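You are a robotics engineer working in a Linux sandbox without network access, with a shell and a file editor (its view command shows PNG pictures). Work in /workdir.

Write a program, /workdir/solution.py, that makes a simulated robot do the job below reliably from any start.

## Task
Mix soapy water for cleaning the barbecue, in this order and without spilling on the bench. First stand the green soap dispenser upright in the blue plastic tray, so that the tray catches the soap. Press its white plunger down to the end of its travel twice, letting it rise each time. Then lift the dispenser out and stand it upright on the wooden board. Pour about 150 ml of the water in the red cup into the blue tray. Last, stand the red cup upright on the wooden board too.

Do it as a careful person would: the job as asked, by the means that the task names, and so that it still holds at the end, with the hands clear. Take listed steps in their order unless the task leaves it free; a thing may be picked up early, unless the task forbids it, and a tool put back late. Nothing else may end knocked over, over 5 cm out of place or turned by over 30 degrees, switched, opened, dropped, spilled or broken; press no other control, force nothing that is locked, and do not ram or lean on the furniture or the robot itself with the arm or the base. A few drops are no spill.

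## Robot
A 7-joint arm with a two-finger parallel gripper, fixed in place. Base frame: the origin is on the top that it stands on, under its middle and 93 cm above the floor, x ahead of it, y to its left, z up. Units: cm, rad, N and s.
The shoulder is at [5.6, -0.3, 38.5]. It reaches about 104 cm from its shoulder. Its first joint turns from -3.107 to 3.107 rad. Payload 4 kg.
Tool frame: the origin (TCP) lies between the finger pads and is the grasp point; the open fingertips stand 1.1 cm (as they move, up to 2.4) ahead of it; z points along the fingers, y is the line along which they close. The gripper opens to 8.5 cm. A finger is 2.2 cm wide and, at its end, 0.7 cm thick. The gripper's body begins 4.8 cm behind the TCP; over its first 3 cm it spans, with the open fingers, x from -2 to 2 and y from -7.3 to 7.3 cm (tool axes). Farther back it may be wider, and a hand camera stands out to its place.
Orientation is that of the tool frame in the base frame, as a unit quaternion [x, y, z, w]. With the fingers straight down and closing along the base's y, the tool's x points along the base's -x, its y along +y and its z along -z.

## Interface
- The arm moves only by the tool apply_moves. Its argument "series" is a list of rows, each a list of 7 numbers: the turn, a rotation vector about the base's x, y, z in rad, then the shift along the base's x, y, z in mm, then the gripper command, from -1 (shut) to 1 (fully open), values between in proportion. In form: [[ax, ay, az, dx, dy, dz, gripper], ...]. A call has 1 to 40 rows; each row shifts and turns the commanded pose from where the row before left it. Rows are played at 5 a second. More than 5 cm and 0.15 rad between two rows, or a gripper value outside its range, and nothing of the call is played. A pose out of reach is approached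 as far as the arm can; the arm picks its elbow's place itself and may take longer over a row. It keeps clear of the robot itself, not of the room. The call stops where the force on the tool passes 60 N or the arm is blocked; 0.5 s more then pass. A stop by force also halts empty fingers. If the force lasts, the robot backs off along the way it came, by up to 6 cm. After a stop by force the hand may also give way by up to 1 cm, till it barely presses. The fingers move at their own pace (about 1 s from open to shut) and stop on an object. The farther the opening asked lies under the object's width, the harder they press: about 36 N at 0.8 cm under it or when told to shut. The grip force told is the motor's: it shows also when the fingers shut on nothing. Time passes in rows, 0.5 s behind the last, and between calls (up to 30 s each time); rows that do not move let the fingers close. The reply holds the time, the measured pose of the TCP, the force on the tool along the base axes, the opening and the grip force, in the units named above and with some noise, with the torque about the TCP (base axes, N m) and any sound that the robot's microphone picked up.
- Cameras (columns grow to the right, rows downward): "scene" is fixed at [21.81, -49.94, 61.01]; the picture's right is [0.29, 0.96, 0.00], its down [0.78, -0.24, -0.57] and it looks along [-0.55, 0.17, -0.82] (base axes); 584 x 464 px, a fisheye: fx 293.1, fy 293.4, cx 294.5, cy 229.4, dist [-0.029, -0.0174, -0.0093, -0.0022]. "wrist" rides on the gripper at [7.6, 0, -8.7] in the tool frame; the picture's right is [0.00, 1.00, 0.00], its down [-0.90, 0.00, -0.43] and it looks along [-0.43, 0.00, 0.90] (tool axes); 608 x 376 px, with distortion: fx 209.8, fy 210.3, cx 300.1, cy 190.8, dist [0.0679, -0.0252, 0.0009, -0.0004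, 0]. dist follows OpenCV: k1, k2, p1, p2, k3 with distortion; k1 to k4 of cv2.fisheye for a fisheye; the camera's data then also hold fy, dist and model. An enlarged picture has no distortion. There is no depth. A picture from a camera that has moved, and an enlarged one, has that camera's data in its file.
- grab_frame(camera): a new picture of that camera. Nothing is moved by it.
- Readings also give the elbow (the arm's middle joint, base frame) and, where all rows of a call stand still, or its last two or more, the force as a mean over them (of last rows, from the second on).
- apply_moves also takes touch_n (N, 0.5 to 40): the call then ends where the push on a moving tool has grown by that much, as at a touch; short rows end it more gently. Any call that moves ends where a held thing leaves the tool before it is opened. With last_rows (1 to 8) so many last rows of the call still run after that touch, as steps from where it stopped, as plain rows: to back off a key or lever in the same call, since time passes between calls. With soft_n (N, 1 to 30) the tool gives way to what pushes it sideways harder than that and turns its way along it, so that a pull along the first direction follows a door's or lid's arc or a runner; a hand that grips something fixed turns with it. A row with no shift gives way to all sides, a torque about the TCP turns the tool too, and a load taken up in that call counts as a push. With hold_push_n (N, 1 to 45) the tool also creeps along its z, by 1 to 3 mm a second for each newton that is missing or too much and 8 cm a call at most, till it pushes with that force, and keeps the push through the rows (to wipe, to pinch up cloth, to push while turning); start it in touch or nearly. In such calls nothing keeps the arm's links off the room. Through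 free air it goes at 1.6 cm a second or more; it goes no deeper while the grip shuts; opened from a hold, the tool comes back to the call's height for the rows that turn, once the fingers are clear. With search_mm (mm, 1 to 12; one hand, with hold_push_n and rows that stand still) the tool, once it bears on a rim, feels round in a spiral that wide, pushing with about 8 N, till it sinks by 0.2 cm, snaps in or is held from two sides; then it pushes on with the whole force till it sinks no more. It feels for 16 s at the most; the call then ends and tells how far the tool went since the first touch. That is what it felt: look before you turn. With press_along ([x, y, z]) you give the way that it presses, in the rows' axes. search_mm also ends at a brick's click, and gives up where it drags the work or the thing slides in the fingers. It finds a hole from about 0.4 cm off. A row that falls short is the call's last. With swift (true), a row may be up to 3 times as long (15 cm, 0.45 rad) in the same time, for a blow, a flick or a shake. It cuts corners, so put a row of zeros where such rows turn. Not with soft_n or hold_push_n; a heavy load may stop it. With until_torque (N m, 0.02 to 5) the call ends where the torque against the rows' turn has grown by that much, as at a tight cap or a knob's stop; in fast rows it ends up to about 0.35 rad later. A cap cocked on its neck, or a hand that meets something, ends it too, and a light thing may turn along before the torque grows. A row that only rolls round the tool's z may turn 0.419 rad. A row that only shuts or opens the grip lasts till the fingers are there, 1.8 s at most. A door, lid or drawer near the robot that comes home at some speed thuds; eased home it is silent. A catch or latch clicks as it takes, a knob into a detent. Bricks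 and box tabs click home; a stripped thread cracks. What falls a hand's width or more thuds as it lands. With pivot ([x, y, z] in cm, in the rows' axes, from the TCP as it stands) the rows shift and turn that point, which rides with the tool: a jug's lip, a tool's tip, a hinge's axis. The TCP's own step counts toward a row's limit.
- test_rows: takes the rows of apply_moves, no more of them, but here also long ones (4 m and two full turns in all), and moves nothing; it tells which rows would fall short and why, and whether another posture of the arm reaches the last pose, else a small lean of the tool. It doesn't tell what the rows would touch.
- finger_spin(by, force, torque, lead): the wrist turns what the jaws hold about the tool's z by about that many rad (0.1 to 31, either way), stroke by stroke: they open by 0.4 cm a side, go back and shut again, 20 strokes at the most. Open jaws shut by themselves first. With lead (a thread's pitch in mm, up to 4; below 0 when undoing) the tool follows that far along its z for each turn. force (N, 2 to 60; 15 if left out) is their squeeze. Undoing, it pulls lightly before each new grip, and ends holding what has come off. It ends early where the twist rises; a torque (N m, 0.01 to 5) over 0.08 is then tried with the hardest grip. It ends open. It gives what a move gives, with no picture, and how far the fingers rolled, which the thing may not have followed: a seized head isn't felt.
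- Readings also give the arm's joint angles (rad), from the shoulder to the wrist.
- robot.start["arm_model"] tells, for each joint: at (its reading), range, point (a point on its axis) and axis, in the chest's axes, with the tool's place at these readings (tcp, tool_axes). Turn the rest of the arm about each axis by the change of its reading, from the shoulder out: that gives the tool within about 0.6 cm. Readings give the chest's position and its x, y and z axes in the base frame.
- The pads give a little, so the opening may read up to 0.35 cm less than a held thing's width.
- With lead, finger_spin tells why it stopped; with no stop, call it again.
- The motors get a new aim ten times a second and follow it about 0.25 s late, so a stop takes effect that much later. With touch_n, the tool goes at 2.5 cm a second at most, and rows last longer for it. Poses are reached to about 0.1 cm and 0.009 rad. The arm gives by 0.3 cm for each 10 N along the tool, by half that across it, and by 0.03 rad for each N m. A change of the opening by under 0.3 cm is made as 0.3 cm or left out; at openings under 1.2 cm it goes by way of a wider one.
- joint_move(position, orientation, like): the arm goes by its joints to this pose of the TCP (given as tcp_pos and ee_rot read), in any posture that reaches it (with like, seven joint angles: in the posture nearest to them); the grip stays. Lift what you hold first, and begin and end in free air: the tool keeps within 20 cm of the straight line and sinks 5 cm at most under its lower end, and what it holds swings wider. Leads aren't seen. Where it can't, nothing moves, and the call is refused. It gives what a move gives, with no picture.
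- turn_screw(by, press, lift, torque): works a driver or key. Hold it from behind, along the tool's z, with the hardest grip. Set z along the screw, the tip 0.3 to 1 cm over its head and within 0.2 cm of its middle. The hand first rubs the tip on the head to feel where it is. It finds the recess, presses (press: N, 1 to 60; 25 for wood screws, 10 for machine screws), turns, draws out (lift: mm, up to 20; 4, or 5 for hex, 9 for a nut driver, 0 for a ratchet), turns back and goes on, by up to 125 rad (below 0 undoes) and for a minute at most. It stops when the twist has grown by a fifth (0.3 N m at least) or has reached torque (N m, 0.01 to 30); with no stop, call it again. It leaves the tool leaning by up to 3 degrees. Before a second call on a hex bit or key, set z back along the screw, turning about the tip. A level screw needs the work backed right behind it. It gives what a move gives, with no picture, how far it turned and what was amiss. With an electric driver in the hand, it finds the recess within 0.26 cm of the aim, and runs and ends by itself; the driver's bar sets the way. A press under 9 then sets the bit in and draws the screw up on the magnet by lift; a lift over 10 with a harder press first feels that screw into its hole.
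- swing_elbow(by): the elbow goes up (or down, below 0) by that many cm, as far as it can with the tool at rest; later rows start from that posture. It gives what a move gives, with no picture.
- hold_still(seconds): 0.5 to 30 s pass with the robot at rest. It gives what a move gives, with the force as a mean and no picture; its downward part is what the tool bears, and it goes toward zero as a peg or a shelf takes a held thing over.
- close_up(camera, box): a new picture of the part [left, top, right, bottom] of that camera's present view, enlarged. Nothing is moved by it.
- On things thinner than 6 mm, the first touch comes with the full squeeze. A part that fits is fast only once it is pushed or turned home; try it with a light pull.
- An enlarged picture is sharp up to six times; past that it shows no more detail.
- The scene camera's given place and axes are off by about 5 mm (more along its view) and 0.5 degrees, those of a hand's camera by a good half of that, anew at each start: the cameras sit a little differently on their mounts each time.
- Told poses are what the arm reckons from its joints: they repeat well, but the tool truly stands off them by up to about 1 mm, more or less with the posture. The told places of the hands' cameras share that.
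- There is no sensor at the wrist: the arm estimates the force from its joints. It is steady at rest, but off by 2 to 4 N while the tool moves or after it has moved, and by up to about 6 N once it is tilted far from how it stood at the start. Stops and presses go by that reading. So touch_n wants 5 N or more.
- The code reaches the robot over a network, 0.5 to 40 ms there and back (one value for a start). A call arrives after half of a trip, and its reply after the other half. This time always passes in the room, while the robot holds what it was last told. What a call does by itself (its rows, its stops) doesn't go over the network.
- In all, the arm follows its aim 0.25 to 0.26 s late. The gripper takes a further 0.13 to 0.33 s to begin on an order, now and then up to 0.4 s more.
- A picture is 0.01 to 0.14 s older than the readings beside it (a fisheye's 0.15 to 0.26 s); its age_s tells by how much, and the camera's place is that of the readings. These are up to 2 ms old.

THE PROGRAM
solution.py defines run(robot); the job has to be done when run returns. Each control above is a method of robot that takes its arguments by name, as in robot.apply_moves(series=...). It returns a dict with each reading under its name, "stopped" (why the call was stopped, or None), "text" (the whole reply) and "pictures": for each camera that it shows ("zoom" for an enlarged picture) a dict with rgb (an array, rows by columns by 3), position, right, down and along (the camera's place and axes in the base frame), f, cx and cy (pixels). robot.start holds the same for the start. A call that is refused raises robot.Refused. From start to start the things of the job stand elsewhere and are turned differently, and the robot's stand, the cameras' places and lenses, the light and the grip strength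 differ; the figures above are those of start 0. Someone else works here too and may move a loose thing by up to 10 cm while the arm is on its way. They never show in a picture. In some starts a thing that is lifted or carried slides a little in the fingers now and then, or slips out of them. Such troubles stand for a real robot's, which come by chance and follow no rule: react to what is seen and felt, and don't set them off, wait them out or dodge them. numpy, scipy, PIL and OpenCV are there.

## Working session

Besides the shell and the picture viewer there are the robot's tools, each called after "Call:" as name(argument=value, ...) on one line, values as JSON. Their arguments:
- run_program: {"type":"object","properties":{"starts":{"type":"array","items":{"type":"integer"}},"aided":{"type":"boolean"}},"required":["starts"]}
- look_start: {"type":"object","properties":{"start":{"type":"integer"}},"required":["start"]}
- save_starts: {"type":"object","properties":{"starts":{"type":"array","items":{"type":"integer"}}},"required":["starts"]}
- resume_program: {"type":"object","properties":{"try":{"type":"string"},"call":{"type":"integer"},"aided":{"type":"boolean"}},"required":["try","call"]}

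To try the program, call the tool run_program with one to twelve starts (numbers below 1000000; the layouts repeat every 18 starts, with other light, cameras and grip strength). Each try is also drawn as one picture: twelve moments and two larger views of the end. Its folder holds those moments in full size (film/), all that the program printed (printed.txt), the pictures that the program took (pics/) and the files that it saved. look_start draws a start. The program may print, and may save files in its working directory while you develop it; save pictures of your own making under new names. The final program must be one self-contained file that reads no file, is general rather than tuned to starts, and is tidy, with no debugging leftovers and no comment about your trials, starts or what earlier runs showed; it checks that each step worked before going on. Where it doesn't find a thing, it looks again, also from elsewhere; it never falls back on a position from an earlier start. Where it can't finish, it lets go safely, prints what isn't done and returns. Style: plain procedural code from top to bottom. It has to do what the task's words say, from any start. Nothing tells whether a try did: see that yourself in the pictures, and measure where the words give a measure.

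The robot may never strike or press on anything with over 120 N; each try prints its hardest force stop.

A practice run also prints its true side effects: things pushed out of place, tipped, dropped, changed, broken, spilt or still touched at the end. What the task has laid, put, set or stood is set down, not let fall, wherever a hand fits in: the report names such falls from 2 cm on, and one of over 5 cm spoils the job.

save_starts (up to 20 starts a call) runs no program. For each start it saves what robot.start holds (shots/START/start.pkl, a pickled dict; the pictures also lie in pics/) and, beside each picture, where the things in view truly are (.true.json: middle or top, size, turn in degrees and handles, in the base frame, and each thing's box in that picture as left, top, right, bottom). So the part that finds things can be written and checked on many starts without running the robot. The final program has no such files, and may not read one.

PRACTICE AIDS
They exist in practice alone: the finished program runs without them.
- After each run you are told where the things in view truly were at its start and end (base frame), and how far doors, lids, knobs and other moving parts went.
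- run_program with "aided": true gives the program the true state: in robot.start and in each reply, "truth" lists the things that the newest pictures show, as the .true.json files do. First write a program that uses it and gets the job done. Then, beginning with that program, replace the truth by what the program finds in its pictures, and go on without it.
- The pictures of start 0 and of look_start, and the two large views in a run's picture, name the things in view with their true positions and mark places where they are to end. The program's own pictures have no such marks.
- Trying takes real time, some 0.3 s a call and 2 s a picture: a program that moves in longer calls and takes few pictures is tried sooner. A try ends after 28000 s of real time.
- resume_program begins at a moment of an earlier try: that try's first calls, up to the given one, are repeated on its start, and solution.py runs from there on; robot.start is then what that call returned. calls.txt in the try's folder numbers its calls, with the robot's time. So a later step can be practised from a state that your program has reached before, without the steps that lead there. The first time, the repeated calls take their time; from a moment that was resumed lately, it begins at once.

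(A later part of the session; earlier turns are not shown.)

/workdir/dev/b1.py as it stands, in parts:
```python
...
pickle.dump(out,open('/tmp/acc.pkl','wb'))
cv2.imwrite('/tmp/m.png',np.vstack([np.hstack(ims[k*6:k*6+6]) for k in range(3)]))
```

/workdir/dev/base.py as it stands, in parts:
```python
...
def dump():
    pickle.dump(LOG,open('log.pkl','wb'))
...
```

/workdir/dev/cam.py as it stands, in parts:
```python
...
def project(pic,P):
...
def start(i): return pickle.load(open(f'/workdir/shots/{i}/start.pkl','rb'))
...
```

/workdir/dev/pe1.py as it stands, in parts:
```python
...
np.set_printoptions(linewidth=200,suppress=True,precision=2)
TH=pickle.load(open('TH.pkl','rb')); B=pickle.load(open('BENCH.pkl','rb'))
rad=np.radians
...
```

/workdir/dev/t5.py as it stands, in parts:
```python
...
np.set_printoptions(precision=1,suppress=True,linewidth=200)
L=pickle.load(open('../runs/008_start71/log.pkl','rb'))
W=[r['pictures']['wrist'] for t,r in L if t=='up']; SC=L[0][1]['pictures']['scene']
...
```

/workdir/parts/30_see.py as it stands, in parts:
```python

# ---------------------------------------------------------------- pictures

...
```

Call:
run_program(starts=[125,36,19], aided=true)

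```text
start 125: the program ran to its end; ended at 51 s after 35 calls; force stops 0; side effects: none; picture: runs/014_start125/film.png
truly, at the start (base frame, cm): dish soap dispenser middle [90.1, 2.2, 6.6], turned 119.0 degrees; blue plastic tray middle [55.3, 10.4, 2.8], turned -179.0 degrees; dish soap pump middle [91.2, 2.8, 16.5], slid to -0.0 (shut 0.0, open 1.3); wooden board middle [27.8, -10.5, 1.1], turned -80.0 degrees; plastic cup middle [95.5, -13.7, 5.0], turned 130.0 degrees
truly, at the end (base frame, cm): dish soap dispenser middle [90.1, 2.2, 6.6], turned 119.0 degrees; blue plastic tray middle [55.3, 10.4, 2.8], turned -179.0 degrees; dish soap pump middle [91.2, 2.8, 16.5], slid to -0.0 (shut 0.0, open 1.3); wooden board middle [27.8, -10.5, 1.1], turned -80.0 degrees; plastic cup middle [95.5, -13.7, 5.0], turned 130.0 degrees
truly, parts that move: dish soap pump slides from 0 (shut) to 13 (open) mm: -0 at the start, -0 to -0 on the way, -0 at the end
8, 0.349, 1.957, -0.033, 1.119, 0.618] | elbow: [0.31, -1.9, 80.11] | the forearm leant on something, up to 3
  off plan 10 [ 0.03  0.18  0.17  1.79 -0.13  0.86  0.54] [0.216, -0.148, 0.349, 1.957, -0.033, 1.119, 0.618]
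[ 10  17.4s] route [ 0.22  0.52 -0.    1.51  0.4   0.82 -0.98] cost 0.57 0.0s
  STOPPED 11 joint_move the arm was blocked (forearm on something outside); the commanded pose is now the measured one clock: 18.9 | tcp_pos: [41.16, -3.48, 42.3] | ee_rot: [0.98, 0.16, 0.113, 0.031] | wrist_force: [-1.5, 0.3, 0.0] | moment: [-0.04, -0.27, -0.05] | width: 8.51 | grip_force: 0.0 | joint angles: [0.215, -0.065, 0.295, 1.894, 0.028, 1.073, 0.396] | elbow: [3.61, -1.09, 80.5] | the forearm leant on something, up to 37 N | 
  off plan 11 [0.22 0.04 0.25 1.83 0.09 1.03 0.17] [0.215, -0.065, 0.295, 1.894, 0.028, 1.073, 0.396]
[ 11  18.9s] route [-0.57  0.5   0.    1.9  -1.09  0.7   1.94] cost 0.66 0.0s
  STOPPED 12 joint_move the arm was blocked (forearm on something outside); the commanded pose is now the measured one clock: 20.6 | tcp_pos: [43.71, -1.63, 40.08] | ee_rot: [0.97, 0.21, 0.124, -0.021] | wrist_force: [-0.3, -0.8, -1.0] | moment: [0.12, -0.11, -0.05] | width: 8.51 | grip_force: 0.1 | joint angles: [0.185, 0.021, 0.342, 1.892, -0.157, 1.018, 0.653] | elbow: [7.21, -0.41, 80.48] | the forearm leant on something, up to 3
  off plan 12 [-0.01  0.09  0.21  1.9  -0.29  0.97  0.83] [0.185, 0.021, 0.342, 1.892, -0.157, 1.018, 0.653]
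[ 12  20.6s] route [ 0.16  0.51 -0.45  1.95 -1.82 -0.83  1.09] cost 0.81 0.0s
      spout 34 clarity 0.54
[ 18  29.5s] find benc@(66.0,-2.0) tray(0.30,0.01,-1) boar(0.29,-0.18,-0) disp(0.68,-0.04,5) cup(0.74,0.08) 1.0s
shift -0.0999999999999992 clarity 0.5380326685604554
[ 18  29.5s] route [ 0.27  0.74  0.    1.48 -2.24 -0.5   1.81] cost 0.34 0.0s
[ 21  34.4s] look disp(0.72,0.05,5)m0.1 cup(-0.27,0.27)m1.0
      spout 36 clarity 0.95
dispenser True
[ 21  34.4s] route [ 0.07  0.86 -0.    1.26 -2.37 -0.55  1.97] cost 0.11 0.0s
[ 23  36.5s] look disp(0.31,1.03,7)m1.1 cup(-0.05,0.38)m0.2
cup True
[ 23  36.5s] route [ 0.58  0.32  0.    2.13 -2.41 -0.53  1.6 ] cost 0.36 0.0s
[ 26  41.2s] look tray(0.20,0.78,-1)m0.8 boar(-0.79,0.21,0)m1.1
[ 28  42.5s] look tray(0.24,0.80,-1)m0.0 boar(-0.79,0.21,0)m0.0
tray True
[ 28  42.5s] route [-0.41  0.61 -0.89  2.03 -2.48 -1.24  0.  ] cost 0.66 0.0s
[ 33  50.1s] look tray(0.88,-0.14,-0)m1.1 boar(0.39,0.21,-0)m1.2
[ 35  51.3s] look tray(0.88,-0.14,-0)m0.0 boar(0.39,0.16,-0)m0.0
board True

start 36: the program ran to its end; ended at 62 s after 43 calls; force stops 0; side effects: none; picture: runs/014_start36/film.png
truly, at the start (base frame, cm): dish soap dispenser middle [5.4, 32.6, 6.6], turned -31.0 degrees; blue plastic tray middle [25.7, -12.6, 2.8], turned -171.0 degrees; dish soap pump middle [4.8, 31.5, 16.5], slid to -0.0 (shut 0.0, open 1.3); wooden board middle [18.2, -54.5, 1.1], turned -151.0 degrees; plastic cup middle [16.7, 28.0, 5.0], turned 10.0 degrees
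truly, at the end (base frame, cm): dish soap dispenser middle [5.4, 32.6, 6.6], turned -31.0 degrees; blue plastic tray middle [25.7, -12.6, 2.8], turned -171.0 degrees; dish soap pump middle [4.8, 31.5, 16.5], slid to -0.0 (shut 0.0, open 1.3); wooden board middle [18.2, -54.5, 1.1], turned -151.0 degrees; plastic cup middle [16.7, 28.0, 5.0], turned 10.0 degrees
truly, parts that move: dish soap pump slides from 0 (shut) to 13 (open) mm: -0 at the start, -0 to -0 on the way, -0 at the end
[  0   0.0s] find benc@(12.0,8.0) tray(0.36,-0.24,0) boar(0.80,-2.43,3) cup(8.57,21.53) 0.5s
[  0   0.0s] route [-1.57  0.14  0.    1.92 -0.14  1.2   2.33] cost 1.72 0.1s
[ 13  20.1s] find benc@(12.0,8.0) tray(-0.07,-0.16,0) boar(0.33,-0.06,0) cup(8.57,21.53) 0.6s
[ 13  20.1s] route [ 1.1   0.09  0.    1.97 -0.17  1.16  2.12] cost 1.37 0.1s
      spout 240 clarity 1.18
[ 21  33.6s] find benc@(12.0,10.0) tray(-0.23,-0.47,0) boar(0.33,-0.06,0) disp(-0.49,-0.14,1) cup(-0.33,-0.28) bott(-0.33,0.24) 0.8s
[ 21  33.6s] route [ 1.17  0.7  -0.    1.18 -0.44  1.09  1.27] cost 0.41 0.0s
      spout 240 clarity 1.19
[ 24  38.6s] find benc@(12.0,10.0) tray(-0.23,-0.47,0) boar(0.33,-0.06,0) disp(-0.50,-0.17,1) cup(-0.33,-0.28) bott(-0.49,0.21) 0.9s
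shift 0.16000000000000103 clarity 1.1891804079708075
[ 24  38.6s] route [ 1.31  0.14  0.    2.02 -0.21  1.01  1.77] cost 0.35 0.0s
  off plan 25 [ 1.24  0.42  0.    1.6  -0.32  1.06  1.52] [1.18, 0.424, -0.082, 1.593, -0.283, 1.049, 1.489]
  off plan 26 [ 1.31  0.14  0.    2.02 -0.21  1.01  1.77] [1.22, 0.136, -0.093, 2.021, -0.194, 1.005, 1.759]
[ 27  43.5s] look tray(-0.53,-0.81,0)m0.5 disp(-0.39,-0.07,1)m0.2 cup(-0.28,-0.03)m0.3 bott(-0.51,-0.02)m0.2
      spout 240 clarity 1.22
dispenser True
[ 27  43.5s] route [ 0.92  0.18  0.    2.02 -0.18  1.03  2.14] cost 0.15 0.0s
[ 29  45.5s] look tray(-0.66,-0.94,0)m0.2 disp(-2.00,0.30,1)m1.6 cup(-0.41,-0.03)m0.1 bott(-0.64,0.71)m0.7
cup True
[ 29  45.5s] route [-0.91  0.01  0.    2.03 -0.14  1.22  2.37] cost 1.28 0.1s
[ 36  55.3s] look tray(-0.62,0.69,2)m1.6 boar(0.01,-0.51,1)m0.6
[ 38  56.6s] look tray(-0.62,0.71,2)m0.0 boar(0.06,-0.44,0)m0.1
tray True
[ 38  56.6s] route [-1.52  0.77  0.    1.21 -0.18  1.22  1.93] cost 0.40 0.0s
[ 41  60.5s] look boar(0.27,0.20,-0)m0.7
[ 43  61.7s] look boar(0.27,0.20,-0)m0.0
board True

start 19: the program ran to its end; ended at 73 s after 47 calls; force stops 0; side effects: net was pushed out of place; net was pushed out of place; picture: runs/014_start19/film.png
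truly, at the start (base frame, cm): dish soap dispenser middle [21.1, 31.6, 6.6], turned 127.0 degrees; blue plastic tray middle [25.2, 53.4, 2.8], turned -124.0 degrees; dish soap pump middle [22.1, 32.4, 16.5], slid to -0.0 (shut 0.0, open 1.3); wooden board middle [64.8, 69.2, 1.1], turned 18.0 degrees; plastic cup middle [5.1, 36.8, 5.0], turned 118.0 degrees
truly, at the end (base frame, cm): dish soap dispenser middle [21.1, 31.6, 6.6], turned 127.0 degrees; blue plastic tray middle [25.2, 53.4, 2.8], turned -124.0 degrees; dish soap pump middle [22.1, 32.4, 16.5], slid to -0.0 (shut 0.0, open 1.3); wooden board middle [64.8, 69.2, 1.1], turned 18.0 degrees; plastic cup middle [5.1, 36.8, 5.0], turned 118.0 degrees
truly, parts that move: dish soap pump slides from 0 (shut) to 13 (open) mm: -0 at the start, -0 to -0 on the way, -0 at the end
16 [ 1.09 -0.11 -0.2   0.64  0.11  0.58  0.21] [1.443, -0.18, -0.426, 0.716, 0.154, 0.963, 0.6]
[ 16  27.3s] route [-2.54 -0.15  0.45  1.95  0.    1.16  0.38] cost 73.93 0.4s
[ 16  27.3s] route [-2.44  0.15  0.91  1.96 -0.32  1.15  1.91] cost 78.36 0.4s
[ 16  27.3s] route [ 2.44  0.16 -1.29  1.78  0.34  1.34 -1.71] cost 1.82 0.1s
  off plan 18 [ 2.25 -0.2  -0.62  0.38  0.71  1.66  0.34] [2.211, -0.211, -0.569, 0.398, 0.627, 1.635, 0.358]
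  off plan 23 [ 2.1  -0.05 -0.91  1.29  0.44  1.21 -0.76] [1.986, -0.052, -1.014, 1.29, 0.429, 1.201, -0.747]
  off plan 24 [ 2.18  0.   -0.99  1.46  0.4   1.26 -1.1 ] [2.035, 0.007, -1.143, 1.457, 0.405, 1.262, -1.105]
      spout 40 clarity 1.13
[ 27  45.2s] find benc@(24.0,42.0) tray(-0.10,-0.10,-0) boar(-0.09,-0.01,-0) disp(0.21,-0.06,3) cup(-0.08,-0.17) bott(-0.30,-0.72) 1.0s
shift -0.03999999999999915 clarity 1.1304400211291976
[ 27  45.2s] route [ 1.39  0.21  0.    1.92  0.2   1.04 -1.84] cost 2.41 0.4s
  STOPPED 30 joint_move the arm was blocked (hand on something outside); the commanded pose is now the measured one clock: 52.5 | tcp_pos: [-11.38, 31.17, 92.9] | ee_rot: [0.723, 0.368, 0.26, -0.524] | wrist_force: [2.4, -3.2, -6.4] | moment: [0.11, 0.05, 0.22] | width: 8.52 | grip_force: 0.0 | joint angles: [1.267, -0.305, -0.789, 0.874, 0.351, 1.363, -1.08] | elbow: [2.8, -12.71, 78.49] | chest position: [-0.01, -0.01, 38.49] | ch
  off plan 30 [ 1.29 -0.29 -0.81  0.86  0.4   1.18 -1.14] [1.267, -0.305, -0.789, 0.874, 0.351, 1.363, -1.08]
[ 30  52.5s] route [ 1.2  -0.08  0.    1.97  0.06  1.09 -0.35] cost 0.93 0.1s
[ 36  61.5s] look tray(-0.68,-0.10,0)m0.6 disp(-0.00,0.15,3)m0.3 cup(-0.12,0.01)m0.2 bott(-2.52,-0.94)m2.2
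      spout 36 clarity 0.59
dispenser True
[ 36  61.5s] route [ 1.55 -0.04  0.    1.97 -0.04  1.04  0.22] cost 0.21 0.0s
  off plan 37 [ 1.47 -0.05 -0.    1.96 -0.02  1.05  0.09] [1.306, -0.044, -0.159, 1.962, -0.023, 1.052, 0.103]
  off plan 38 [ 1.55 -0.04  0.    1.97 -0.04  1.04  0.22] [1.342, -0.031, -0.199, 1.96, -0.045, 1.042, 0.225]
[ 39  64.9s] look tray(-0.06,-0.44,-0)m0.7 disp(0.23,0.05,-1)m0.3 cup(-0.12,0.11)m0.1 bott(-1.20,-0.21)m1.5
cup True
[ 39  64.9s] route [ 1.19  0.51 -0.    1.63 -0.05  0.83  0.24] cost 0.21 0.0s
[ 42  67.8s] look tray(-0.17,0.61,-1)m1.1 disp(0.06,-0.38,-1)m0.5
[ 44  68.9s] look tray(-0.21,0.61,-1)m0.0 disp(0.02,-0.34,-1)m0.1
tray True
[ 44  68.9s] route [ 0.86  1.07 -0.    0.73 -0.    0.91  0.01] cost 0.33 0.0s
[ 47  72.8s] look boar(-0.18,0.03,-0)m0.1
board True
```

View /workdir/runs/014_start125/film.png

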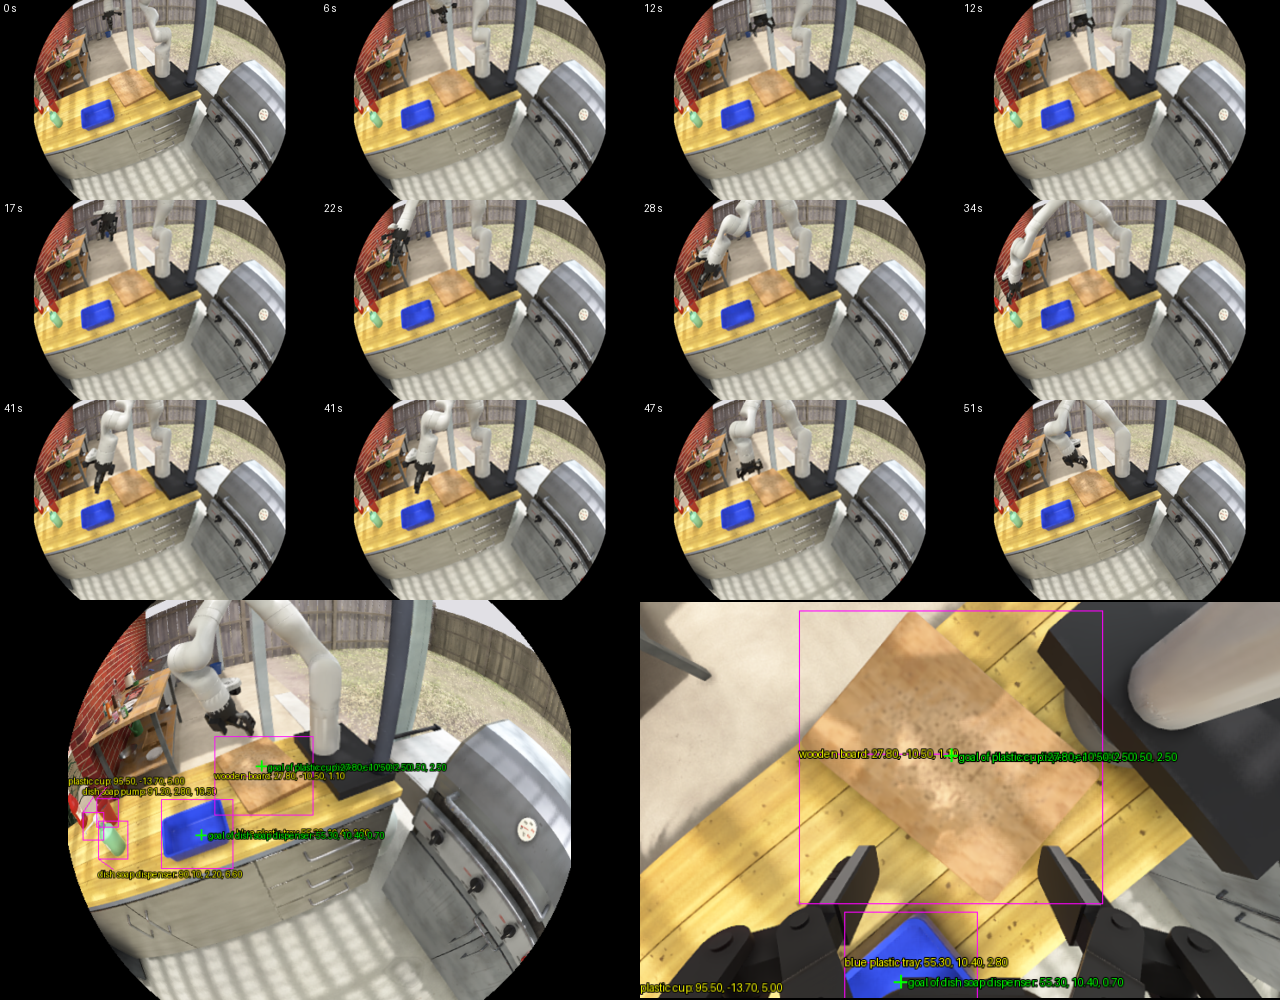

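View /workdir/runs/014_start19/film.png

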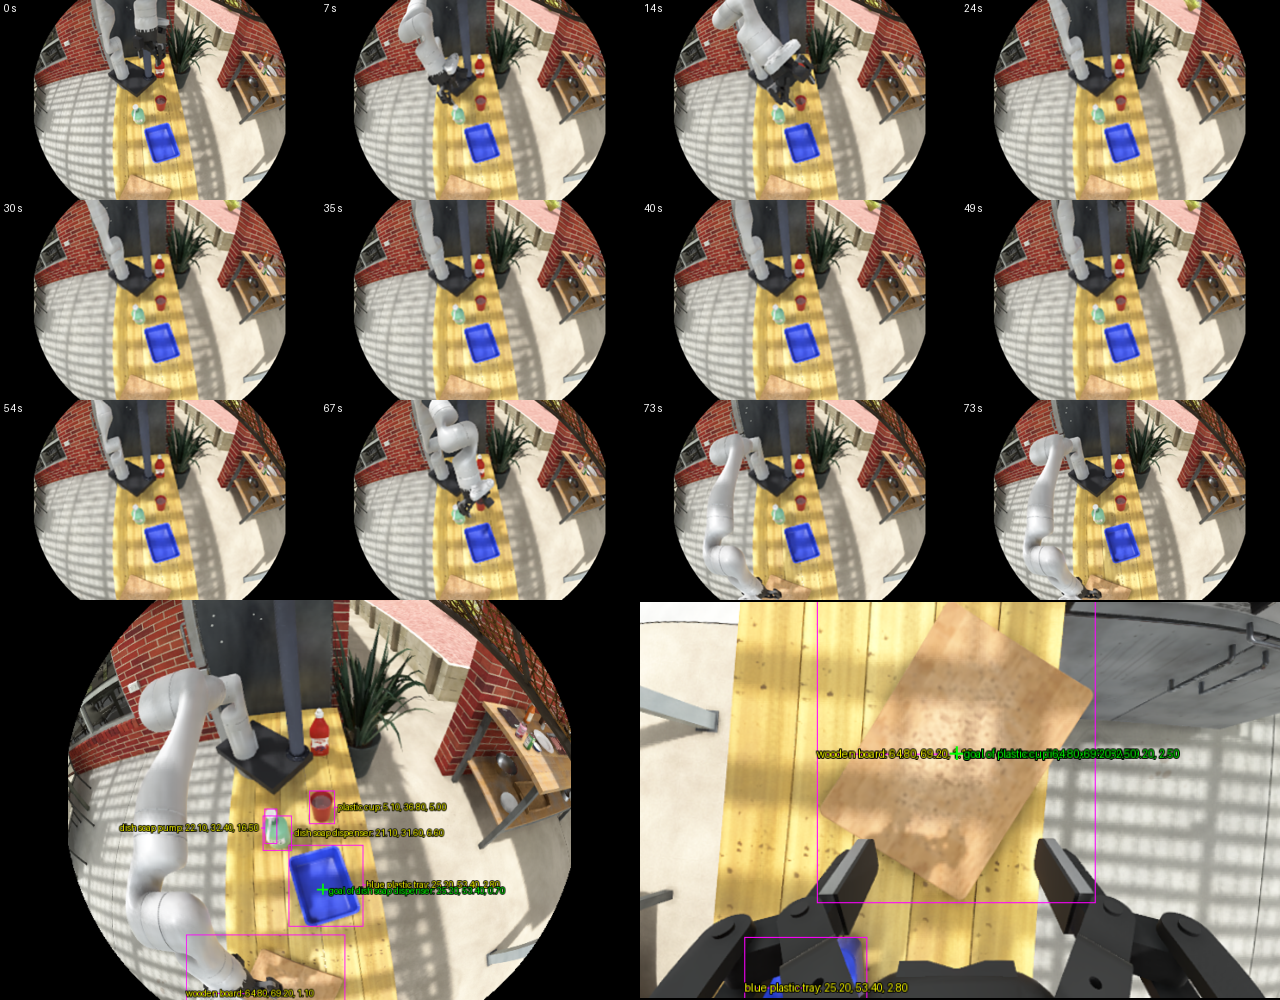

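```bash
cd /workdir; cut -c1-420 runs/014_start125/printed.txt | head -24; echo; cut -c1-420 runs/014_start19/printed.txt | head -40; grep -h STOPPED runs/014_start*/printed.txt | wc -l; python - <<'E'
import pickle
for s in (125,19):
    L=pickle.load(open(f'/workdir/runs/014_start{s}/log.pkl','rb'))['log']
    for n,name,k,r in L:
        if r.get('stopped') or 'leant' in r['text']: print(s,n,r['text'][-330:].replace('\n',' | '))
E
```

```text
      spout 40 clarity 0.01
[  0   0.0s] find benc@(66.0,-2.0) tray(1.65,0.48,0) boar(0.69,-0.08,-0) disp(2.81,-1.29,11) cup(2.29,0.09) 0.6s
[  0   0.0s] route [-0.32  0.12  0.    1.94 -0.15  1.2   2.31] cost 1.30 0.1s
  STOPPED 3 joint_move the arm was blocked (forearm on something outside); the commanded pose is now the measured one clock: 6.1 | tcp_pos: [22.59, -17.38, 50.27] | ee_rot: [0.185, 0.892, -0.387, -0.143] | wrist_force: [-0.2, 0.5, 0.5] | moment: [0.04, -0.15, -0.08] | width: 8.51 | grip_force: 0.0 | joint angles: [1.038, -0.07, 0.918, 1.932, 0.696, 1.827, 2.571] | elbow: [5.41, -2.49, 80.5] | the forearm leant on som
  off plan 3 [0.9  0.07 0.8  2.02 0.53 1.78 2.47] [1.038, -0.07, 0.918, 1.932, 0.696, 1.827, 2.571]
[  3   6.1s] route [ 0.31 -0.26  0.45  2.03  0.01  1.21  0.65] cost 0.69 0.0s
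      spout 40 clarity 0.01
[  9  15.2s] find benc@(66.0,-2.0) tray(0.60,0.15,-1) boar(0.34,-0.20,-0) disp(2.81,-1.29,11) cup(2.29,0.09) 0.7s
[  9  15.2s] route [-0.15  0.44 -0.    1.65 -0.22  0.65  0.47] cost 0.37 0.0s
  STOPPED 10 joint_move the arm was blocked (forearm on something outside); the commanded pose is now the measured one clock: 17.4 | tcp_pos: [37.21, -3.12, 42.28] | ee_rot: [0.966, 0.233, 0.11, -0.001] | wrist_force: [-1.2, 0.0, 1.5] | moment: [-0.05, -0.22, -0.01] | width: 8.51 | grip_force: 0.4 | joint angles: [0.216, -0.148, 0.349, 1.957, -0.033, 1.119, 0.618] | elbow: [0.31, -1.9, 80.11] | the forearm leant on s
  off plan 10 [ 0.03  0.18  0.17  1.79 -0.13  0.86  0.54] [0.216, -0.148, 0.349, 1.957, -0.033, 1.119, 0.618]
[ 10  17.4s] route [ 0.22  0.52 -0.    1.51  0.4   0.82 -0.98] cost 0.57 0.0s
  STOPPED 11 joint_move the arm was blocked (forearm on something outside); the commanded pose is now the measured one clock: 18.9 | tcp_pos: [41.16, -3.48, 42.3] | ee_rot: [0.98, 0.16, 0.113, 0.031] | wrist_force: [-1.5, 0.3, 0.0] | moment: [-0.04, -0.27, -0.05] | width: 8.51 | grip_force: 0.0 | joint angles: [0.215, -0.065, 0.295, 1.894, 0.028, 1.073, 0.396] | elbow: [3.61, -1.09, 80.5] | the forearm leant on somet
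  off plan 11 [0.22 0.04 0.25 1.83 0.09 1.03 0.17] [0.215, -0.065, 0.295, 1.894, 0.028, 1.073, 0.396]
[ 11  18.9s] route [-0.57  0.5   0.    1.9  -1.09  0.7   1.94] cost 0.66 0.0s
  STOPPED 12 joint_move the arm was blocked (forearm on something outside); the commanded pose is now the measured one clock: 20.6 | tcp_pos: [43.71, -1.63, 40.08] | ee_rot: [0.97, 0.21, 0.124, -0.021] | wrist_force: [-0.3, -0.8, -1.0] | moment: [0.12, -0.11, -0.05] | width: 8.51 | grip_force: 0.1 | joint angles: [0.185, 0.021, 0.342, 1.892, -0.157, 1.018, 0.653] | elbow: [7.21, -0.41, 80.48] | the forearm leant on s
  off plan 12 [-0.01  0.09  0.21  1.9  -0.29  0.97  0.83] [0.185, 0.021, 0.342, 1.892, -0.157, 1.018, 0.653]
[ 12  20.6s] route [ 0.16  0.51 -0.45  1.95 -1.82 -0.83  1.09] cost 0.81 0.0s
      spout 34 clarity 0.54
[ 18  29.5s] find benc@(66.0,-2.0) tray(0.30,0.01,-1) boar(0.29,-0.18,-0) disp(0.68,-0.04,5) cup(0.74,0.08) 1.0s
shift -0.0999999999999992 clarity 0.5380326685604554
[ 18  29.5s] route [ 0.27  0.74  0.    1.48 -2.24 -0.5   1.81] cost 0.34 0.0s
[ 21  34.4s] look disp(0.72,0.05,5)m0.1 cup(-0.27,0.27)m1.0
      spout 36 clarity 0.95

      spout 40 clarity 1.13
[  0   0.0s] find benc@(24.0,42.0) tray(-0.44,-0.24,-0) boar(0.17,0.07,-1) disp(0.19,-0.22,3) cup(-0.11,-0.18) 0.6s
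[  0   0.0s] route [ 0.75  0.59 -0.    1.38 -0.41  0.9   1.04] cost 0.38 0.0s
      spout 40 clarity 1.13
[  3   4.4s] find benc@(24.0,42.0) tray(-0.23,0.17,-0) boar(-0.21,-0.06,-0) disp(0.19,-0.22,3) cup(-0.11,-0.19) 0.7s
[  3   4.4s] route [ 1.07  0.07  0.    2.   -0.2   1.05  1.48] cost 0.30 0.0s
      spout 40 clarity 1.22
[  6   8.4s] find benc@(24.0,42.0) tray(-0.10,-0.10,-0) boar(-0.09,-0.01,-0) disp(0.22,-0.07,3) cup(-0.07,-0.16) bott@(-18.9,16.0) 0.9s
[  6   8.4s] route [ 2.24  0.11 -0.9   1.99 -0.09  1.02  1.28] cost 1.92 0.2s
  off plan 11 [ 1.04  0.4  -0.52  0.28 -0.03  1.25  0.78] [1.065, 0.398, -0.436, 0.281, -0.086, 1.253, 0.787]
  STOPPED 13 joint_move the arm was blocked (hand on something outside); the commanded pose is now the measured one clock: 22.2 | tcp_pos: [-22.78, 28.31, 102.57] | ee_rot: [-0.132, 0.752, 0.587, -0.27] | wrist_force: [5.9, -4.4, -4.8] | moment: [0.2, 0.55, 0.03] | width: 8.55 | grip_force: 0.2 | joint angles: [1.564, -0.134, -0.719, 0.595, 0.093, 1.251, 1.18] | elbow: [6.59, -6.1, 80.11] | chest position: [-0.02, -0
  off plan 13 [ 1.83 -0.15 -0.82  0.84 -0.11  1.32  1.24] [1.564, -0.134, -0.719, 0.595, 0.093, 1.251, 1.18]
[ 13  22.2s] route [ 2.46 -0.06 -0.91  2.1   0.03  0.92 -0.43] cost 1.11 0.4s
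  STOPPED 14 joint_move the arm was blocked (hand on something outside); the commanded pose is now the measured one clock: 24.1 | tcp_pos: [-25.11, 29.74, 102.68] | ee_rot: [-0.086, 0.716, 0.627, -0.293] | wrist_force: [8.1, -2.9, -5.9] | moment: [0.16, 0.71, -0.23] | width: 8.55 | grip_force: 0.5 | joint angles: [1.688, -0.187, -0.674, 0.826, 0.264, 0.977, 0.976] | elbow: [7.59, -8.12, 79.8] | chest position: [-0.02
  off plan 14 [ 1.79 -0.12 -0.77  0.97  0.08  1.17  0.78] [1.688, -0.187, -0.674, 0.826, 0.264, 0.977, 0.976]
[ 14  24.1s] route [-2.27  0.01  0.45  2.06  0.18  1.   -1.21] cost 4.39 0.4s
  off plan 15 [ 1.43 -0.18 -0.45  0.72  0.17  0.81  0.63] [1.487, -0.175, -0.422, 0.724, 0.185, 0.939, 0.644]
  STOPPED 16 joint_move the arm was blocked (hand on something outside); the commanded pose is now the measured one clock: 27.3 | tcp_pos: [-6.94, 37.63, 108.7] | ee_rot: [0.216, 0.647, 0.644, -0.347] | wrist_force: [3.3, -0.3, -5.2] | moment: [-0.24, -0.06, 0.37] | width: 8.52 | grip_force: 0.1 | joint angles: [1.443, -0.18, -0.426, 0.716, 0.154, 0.963, 0.6] | elbow: [5.6, -7.8, 79.78] | chest position: [-0.0, -0.0,
  off plan 16 [ 1.09 -0.11 -0.2   0.64  0.11  0.58  0.21] [1.443, -0.18, -0.426, 0.716, 0.154, 0.963, 0.6]
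[ 16  27.3s] route [-2.54 -0.15  0.45  1.95  0.    1.16  0.38] cost 73.93 0.4s
[ 16  27.3s] route [-2.44  0.15  0.91  1.96 -0.32  1.15  1.91] cost 78.36 0.4s
[ 16  27.3s] route [ 2.44  0.16 -1.29  1.78  0.34  1.34 -1.71] cost 1.82 0.1s
  off plan 18 [ 2.25 -0.2  -0.62  0.38  0.71  1.66  0.34] [2.211, -0.211, -0.569, 0.398, 0.627, 1.635, 0.358]
  off plan 23 [ 2.1  -0.05 -0.91  1.29  0.44  1.21 -0.76] [1.986, -0.052, -1.014, 1.29, 0.429, 1.201, -0.747]
  off plan 24 [ 2.18  0.   -0.99  1.46  0.4   1.26 -1.1 ] [2.035, 0.007, -1.143, 1.457, 0.405, 1.262, -1.105]
      spout 40 clarity 1.13
[ 27  45.2s] find benc@(24.0,42.0) tray(-0.10,-0.10,-0) boar(-0.09,-0.01,-0) disp(0.21,-0.06,3) cup(-0.08,-0.17) bott(-0.30,-0.72) 1.0s
shift -0.03999999999999915 clarity 1.1304400211291976
[ 27  45.2s] route [ 1.39  0.21  0.    1.92  0.2   1.04 -1.84] cost 2.41 0.4s
  STOPPED 30 joint_move the arm was blocked (hand on something outside); the commanded pose is now the measured one clock: 52.5 | tcp_pos: [-11.38, 31.17, 92.9] | ee_rot: [0.723, 0.368, 0.26, -0.524] | wrist_force: [2.4, -3.2, -6.4] | moment: [0.11, 0.05, 0.22] | width: 8.52 | grip_force: 0.0 | joint angles: [1.267, -0.305, -0.789, 0.874, 0.351, 1.363, -1.08] | elbow: [2.8, -12.71, 78.49] | chest position: [-0.01, -0
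  off plan 30 [ 1.29 -0.29 -0.81  0.86  0.4   1.18 -1.14] [1.267, -0.305, -0.789, 0.874, 0.351, 1.363, -1.08]
[ 30  52.5s] route [ 1.2  -0.08  0.    1.97  0.06  1.09 -0.35] cost 0.93 0.1s
[ 36  61.5s] look tray(-0.68,-0.10,0)m0.6 disp(-0.00,0.15,3)m0.3 cup(-0.12,0.01)m0.2 bott(-2.52,-0.94)m2.2
      spout 36 clarity 0.59
dispenser True
[ 36  61.5s] route [ 1.55 -0.04  0.    1.97 -0.04  1.04  0.22] cost 0.21 0.0s
  off plan 37 [ 1.47 -0.05 -0.    1.96 -0.02  1.05  0.09] [1.306, -0.044, -0.159, 1.962, -0.023, 1.052, 0.103]
  off plan 38 [ 1.55 -0.04  0.    1.97 -0.04  1.04  0.22] [1.342, -0.031, -0.199, 1.96, -0.045, 1.042, 0.225]
[ 39  64.9s] look tray(-0.06,-0.44,-0)m0.7 disp(0.23,0.05,-1)m0.3 cup(-0.12,0.11)m0.1 bott(-1.20,-0.21)m1.5
cup True
8
125 3 41, -2.49, 80.5] | the forearm leant on something, up to 32 N | chest position: [-0.01, -0.01, 38.48] | chest axes: [[1.0, 0.0, 0.0], [0.0, 1.0, 0.0], [0.0, 0.0, 1.0]] | hardest press of base, trunk or arm so far: 55 N | stops so far: 1 | stopped: the arm was blocked (forearm on something outside); the commanded pose is now the measured one
125 4 3] | width: 8.51 | grip_force: 0.0 | joint angles: [0.86, -0.112, 0.798, 1.953, 0.546, 1.691, 2.155] | elbow: [3.8, -3.69, 80.4] | the forearm leant on something, up to 13 N | chest position: [-0.01, -0.01, 38.48] | chest axes: [[1.0, 0.0, 0.0], [0.0, 1.0, 0.0], [0.0, 0.0, 1.0]] | hardest press of base, trunk or arm so far: 55 N | stops so far: 1
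125 8 width: 8.51 | grip_force: 0.0 | joint angles: [0.332, -0.267, 0.466, 2.028, 0.014, 1.215, 0.649] | elbow: [-4.01, -4.12, 79.13] | the forearm leant on something, up to 5 N | chest position: [-0.01, -0.01, 38.48] | chest axes: [[1.0, 0.0, 0.0], [0.0, 1.0, 0.0], [0.0, 0.0, 1.0]] | hardest press of base, trunk or arm so far: 55 N | stops so far: 1
125 10 9, 80.11] | the forearm leant on something, up to 34 N | chest position: [-0.01, -0.01, 38.48] | chest axes: [[1.0, 0.0, 0.0002], [0.0, 1.0, 0.0], [-0.0002, 0.0, 1.0]] | hardest press of base, trunk or arm so far: 65 N | stops so far: 2 | stopped: the arm was blocked (forearm on something outside); the commanded pose is now the measured one
125 11 3.61, -1.09, 80.5] | the forearm leant on something, up to 37 N | chest position: [0.0, -0.01, 38.48] | chest axes: [[1.0, 0.0, 0.0], [0.0, 1.0, 0.0], [0.0, 0.0, 1.0]] | hardest press of base, trunk or arm so far: 68 N | stops so far: 3 | stopped: the arm was blocked (forearm on something outside); the commanded pose is now the measured one
125 12 1, 80.48] | the forearm leant on something, up to 35 N | chest position: [-0.01, -0.01, 38.48] | chest axes: [[1.0, 0.0, 0.0001], [0.0, 1.0, 0.0], [-0.0001, 0.0, 1.0]] | hardest press of base, trunk or arm so far: 68 N | stops so far: 4 | stopped: the arm was blocked (forearm on something outside); the commanded pose is now the measured one
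125 13 h: 8.51 | grip_force: 0.0 | joint angles: [0.232, 0.124, 0.229, 1.906, -0.538, 0.62, 0.764] | elbow: [11.3, 0.68, 80.2] | the forearm leant on something, up to 26 N | chest position: [-0.01, -0.01, 38.48] | chest axes: [[1.0, 0.0, 0.0002], [0.0, 1.0, 0.0], [-0.0002, 0.0, 1.0]] | hardest press of base, trunk or arm so far: 68 N | stops so far: 4
125 14 idth: 8.51 | grip_force: 0.0 | joint angles: [0.18, 0.234, 0.01, 1.913, -0.873, 0.223, 0.834] | elbow: [15.72, 1.2, 79.4] | the forearm leant on something, up to 29 N | chest position: [-0.01, 0.0, 38.48] | chest axes: [[1.0, 0.0, 0.0], [0.0, 1.0, -0.0002], [0.0, 0.0002, 1.0]] | hardest press of base, trunk or arm so far: 68 N | stops so far: 4
125 15 rip_force: 0.1 | joint angles: [0.188, 0.34, -0.147, 1.936, -1.203, -0.187, 0.89] | elbow: [19.8, 2.08, 78.19] | the forearm leant on something, up to 20 N | chest position: [-0.01, -0.01, 38.48] | chest axes: [[1.0, 0.0, 0.0001], [0.0, 1.0, -0.0001], [-0.0001, 0.0001, 1.0]] | hardest press of base, trunk or arm so far: 68 N | stops so far: 4
125 16 width: 8.51 | grip_force: 0.1 | joint angles: [0.176, 0.447, -0.319, 1.948, -1.618, -0.581, 1.038] | elbow: [23.8, 2.6, 76.51] | the forearm leant on something, up to 15 N | chest position: [-0.01, -0.01, 38.48] | chest axes: [[1.0, 0.0, 0.0], [0.0, 1.0, 0.0], [0.0, 0.0, 1.0]] | hardest press of base, trunk or arm so far: 68 N | stops so far: 4
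125 20 dth: 8.51 | grip_force: 0.1 | joint angles: [0.269, 0.738, -0.002, 1.477, -2.246, -0.501, 1.812] | elbow: [33.4, 6.98, 69.61] | the upper arm leant on something, up to 4 N | chest position: [-0.01, -0.01, 38.48] | chest axes: [[1.0, 0.0, 0.0], [0.0, 1.0, 0.0], [0.0, 0.0, 1.0]] | hardest press of base, trunk or arm so far: 68 N | stops so far: 4
19 13 oint angles: [1.564, -0.134, -0.719, 0.595, 0.093, 1.251, 1.18] | elbow: [6.59, -6.1, 80.11] | chest position: [-0.02, -0.02, 38.49] | chest axes: [[1.0, 0.0003, -0.0002], [-0.0003, 1.0, 0.0001], [0.0002, -0.0001, 1.0]] | stops so far: 1 | stopped: the arm was blocked (hand on something outside); the commanded pose is now the measured one
19 14  0.5 | joint angles: [1.688, -0.187, -0.674, 0.826, 0.264, 0.977, 0.976] | elbow: [7.59, -8.12, 79.8] | chest position: [-0.02, -0.01, 38.49] | chest axes: [[1.0, 0.0002, -0.0002], [-0.0002, 1.0, 0.0], [0.0002, 0.0, 1.0]] | stops so far: 2 | stopped: the arm was blocked (hand on something outside); the commanded pose is now the measured one
19 16 2 | grip_force: 0.1 | joint angles: [1.443, -0.18, -0.426, 0.716, 0.154, 0.963, 0.6] | elbow: [5.6, -7.8, 79.78] | chest position: [-0.0, -0.0, 38.49] | chest axes: [[1.0, -0.0001, 0.0], [0.0001, 1.0, 0.0], [0.0, 0.0, 1.0]] | stops so far: 3 | stopped: the arm was blocked (hand on something outside); the commanded pose is now the measured one
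19 30 2 | grip_force: 0.0 | joint angles: [1.267, -0.305, -0.789, 0.874, 0.351, 1.363, -1.08] | elbow: [2.8, -12.71, 78.49] | chest position: [-0.01, -0.01, 38.49] | chest axes: [[1.0, 0.0, 0.0], [0.0, 1.0, 0.0], [0.0, 0.0, 1.0]] | stops so far: 4 | stopped: the arm was blocked (hand on something outside); the commanded pose is now the measured one
```

```bash
cd /workdir/dev; cat > nets.py <<'E'
from cam import *
B=pickle.load(open('BENCH.pkl','rb'))
def tobench(pic,b):
    c,s=np.cos(b[2]),np.sin(b[2]); R=np.array([[c,s,0],[-s,c,0],[0,0,1]])
    p=dict(pic); p['position']=R@(pic['position']-[b[0],b[1],0])
    for k in('right','down','along'): p[k]=R@pic[k]
    return p
pics=[]
for i in list(range(117))+[125]:
    p=tobench(start(i)['pictures']['scene'],B[i%18]); p['id']=i
    G=np.array([[s,-30,z] for s in range(-80,81,10) for z in (70,85,100,115)])
    uv,ok=project(p,G); ok&=(uv[:,0]>0)&(uv[:,0]<583)&(uv[:,1]>0)&(uv[:,1]<463)
    p['n']=ok.sum(); pics.append(p)
L=pickle.load(open('../runs/008_start71/log.pkl','rb'))
for k,(tag,r) in enumerate(L):
    if tag=='up':
        p=tobench(r['pictures']['wrist'],B[17]); p['id']='w%d'%k; p['n']=99; pics.append(p)
pickle.dump(pics,open('/tmp/netpics.pkl','wb'))
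pics.sort(key=lambda p:-p['n'])
ims=[]
for p in pics[:20]:
    im=np.zeros((464,608,3),'u1'); h,w=p['rgb'].shape[:2]; im[:h,:w]=p['rgb'][...,::-1]
    cv2.putText(im,'%s %s'%(p['id'],p['position'].round()),(5,455),0,.6,(255,0,255),2); ims.append(im)
cv2.imwrite('/tmp/m.png',cv2.resize(np.vstack([np.hstack(ims[k*4:k*4+4]) for k in range(5)]),None,fx=.8,fy=.8,interpolation=cv2.INTER_AREA))
E
python nets.py
```

```text
(no output)
```

View /tmp/m.png

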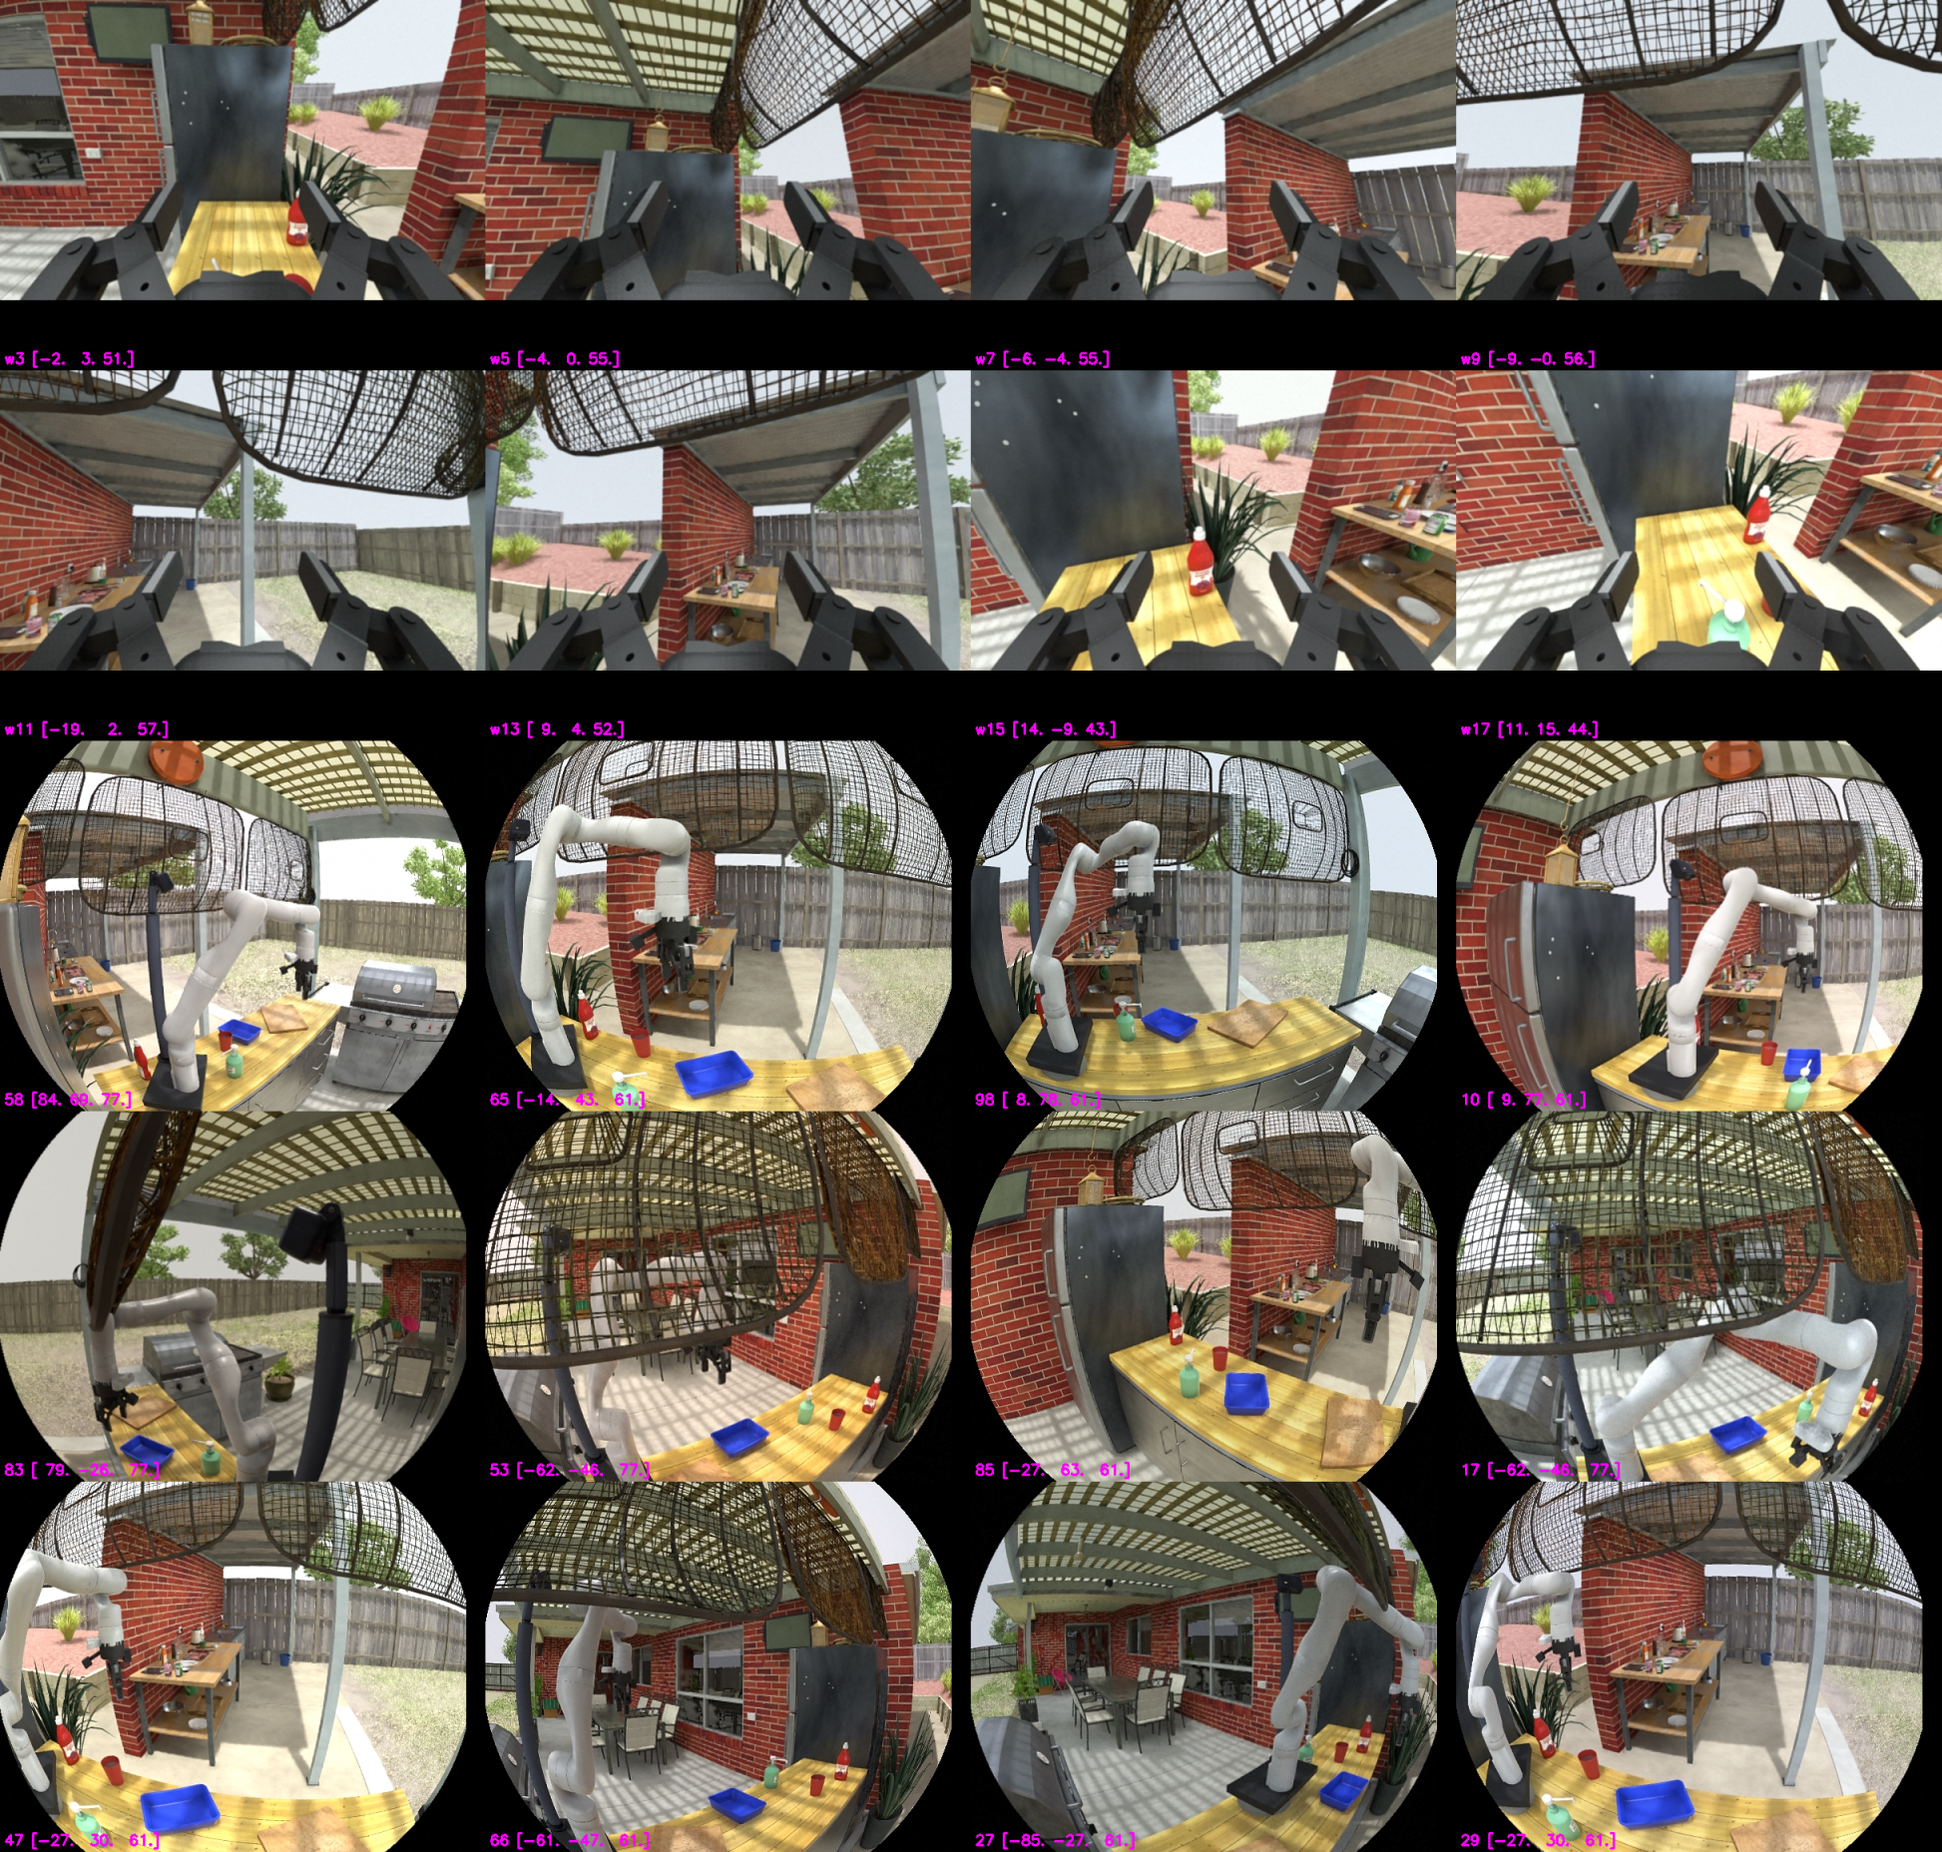

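```bash
cd /workdir/dev; cat > nets2.py <<'E'
from cam import *
pics={p['id']:p for p in pickle.load(open('/tmp/netpics.pkl','rb'))}
ims=[]
for i in (98,65,53,83,27,'w5'):
    p=pics[i]; im=np.zeros((464,608,3),'u1'); h,w=p['rgb'].shape[:2]; im[:h,:w]=p['rgb'][...,::-1]; im=cv2.resize(im,None,fx=1.6,fy=1.6)
    for t,z,c in ((-20,70,(0,0,255)),(-25,70,(0,255,0)),(-25,75,(255,255,0)),(-20,75,(255,0,255)),(-25,120,(0,255,255)),(-20,120,(255,0,0))):
        P=np.array([[s,t,z] for s in np.arange(-110,111,5.)]); uv,ok=project(p,P)
        for k in np.nonzero(ok)[0]:
            cv2.circle(im,tuple(((uv[k]+.5)*1.6).astype(int)),3 if P[k,0]%50==0 else 1,c,-1)
    cv2.putText(im,'%s %s'%(p['id'],p['position'].round()),(5,730),0,.6,(255,0,255),2); ims.append(im)
cv2.imwrite('/tmp/m.png',np.vstack([np.hstack(ims[k*2:k*2+2]) for k in range(3)]))
E
python nets2.py
```

```text
(no output)
```

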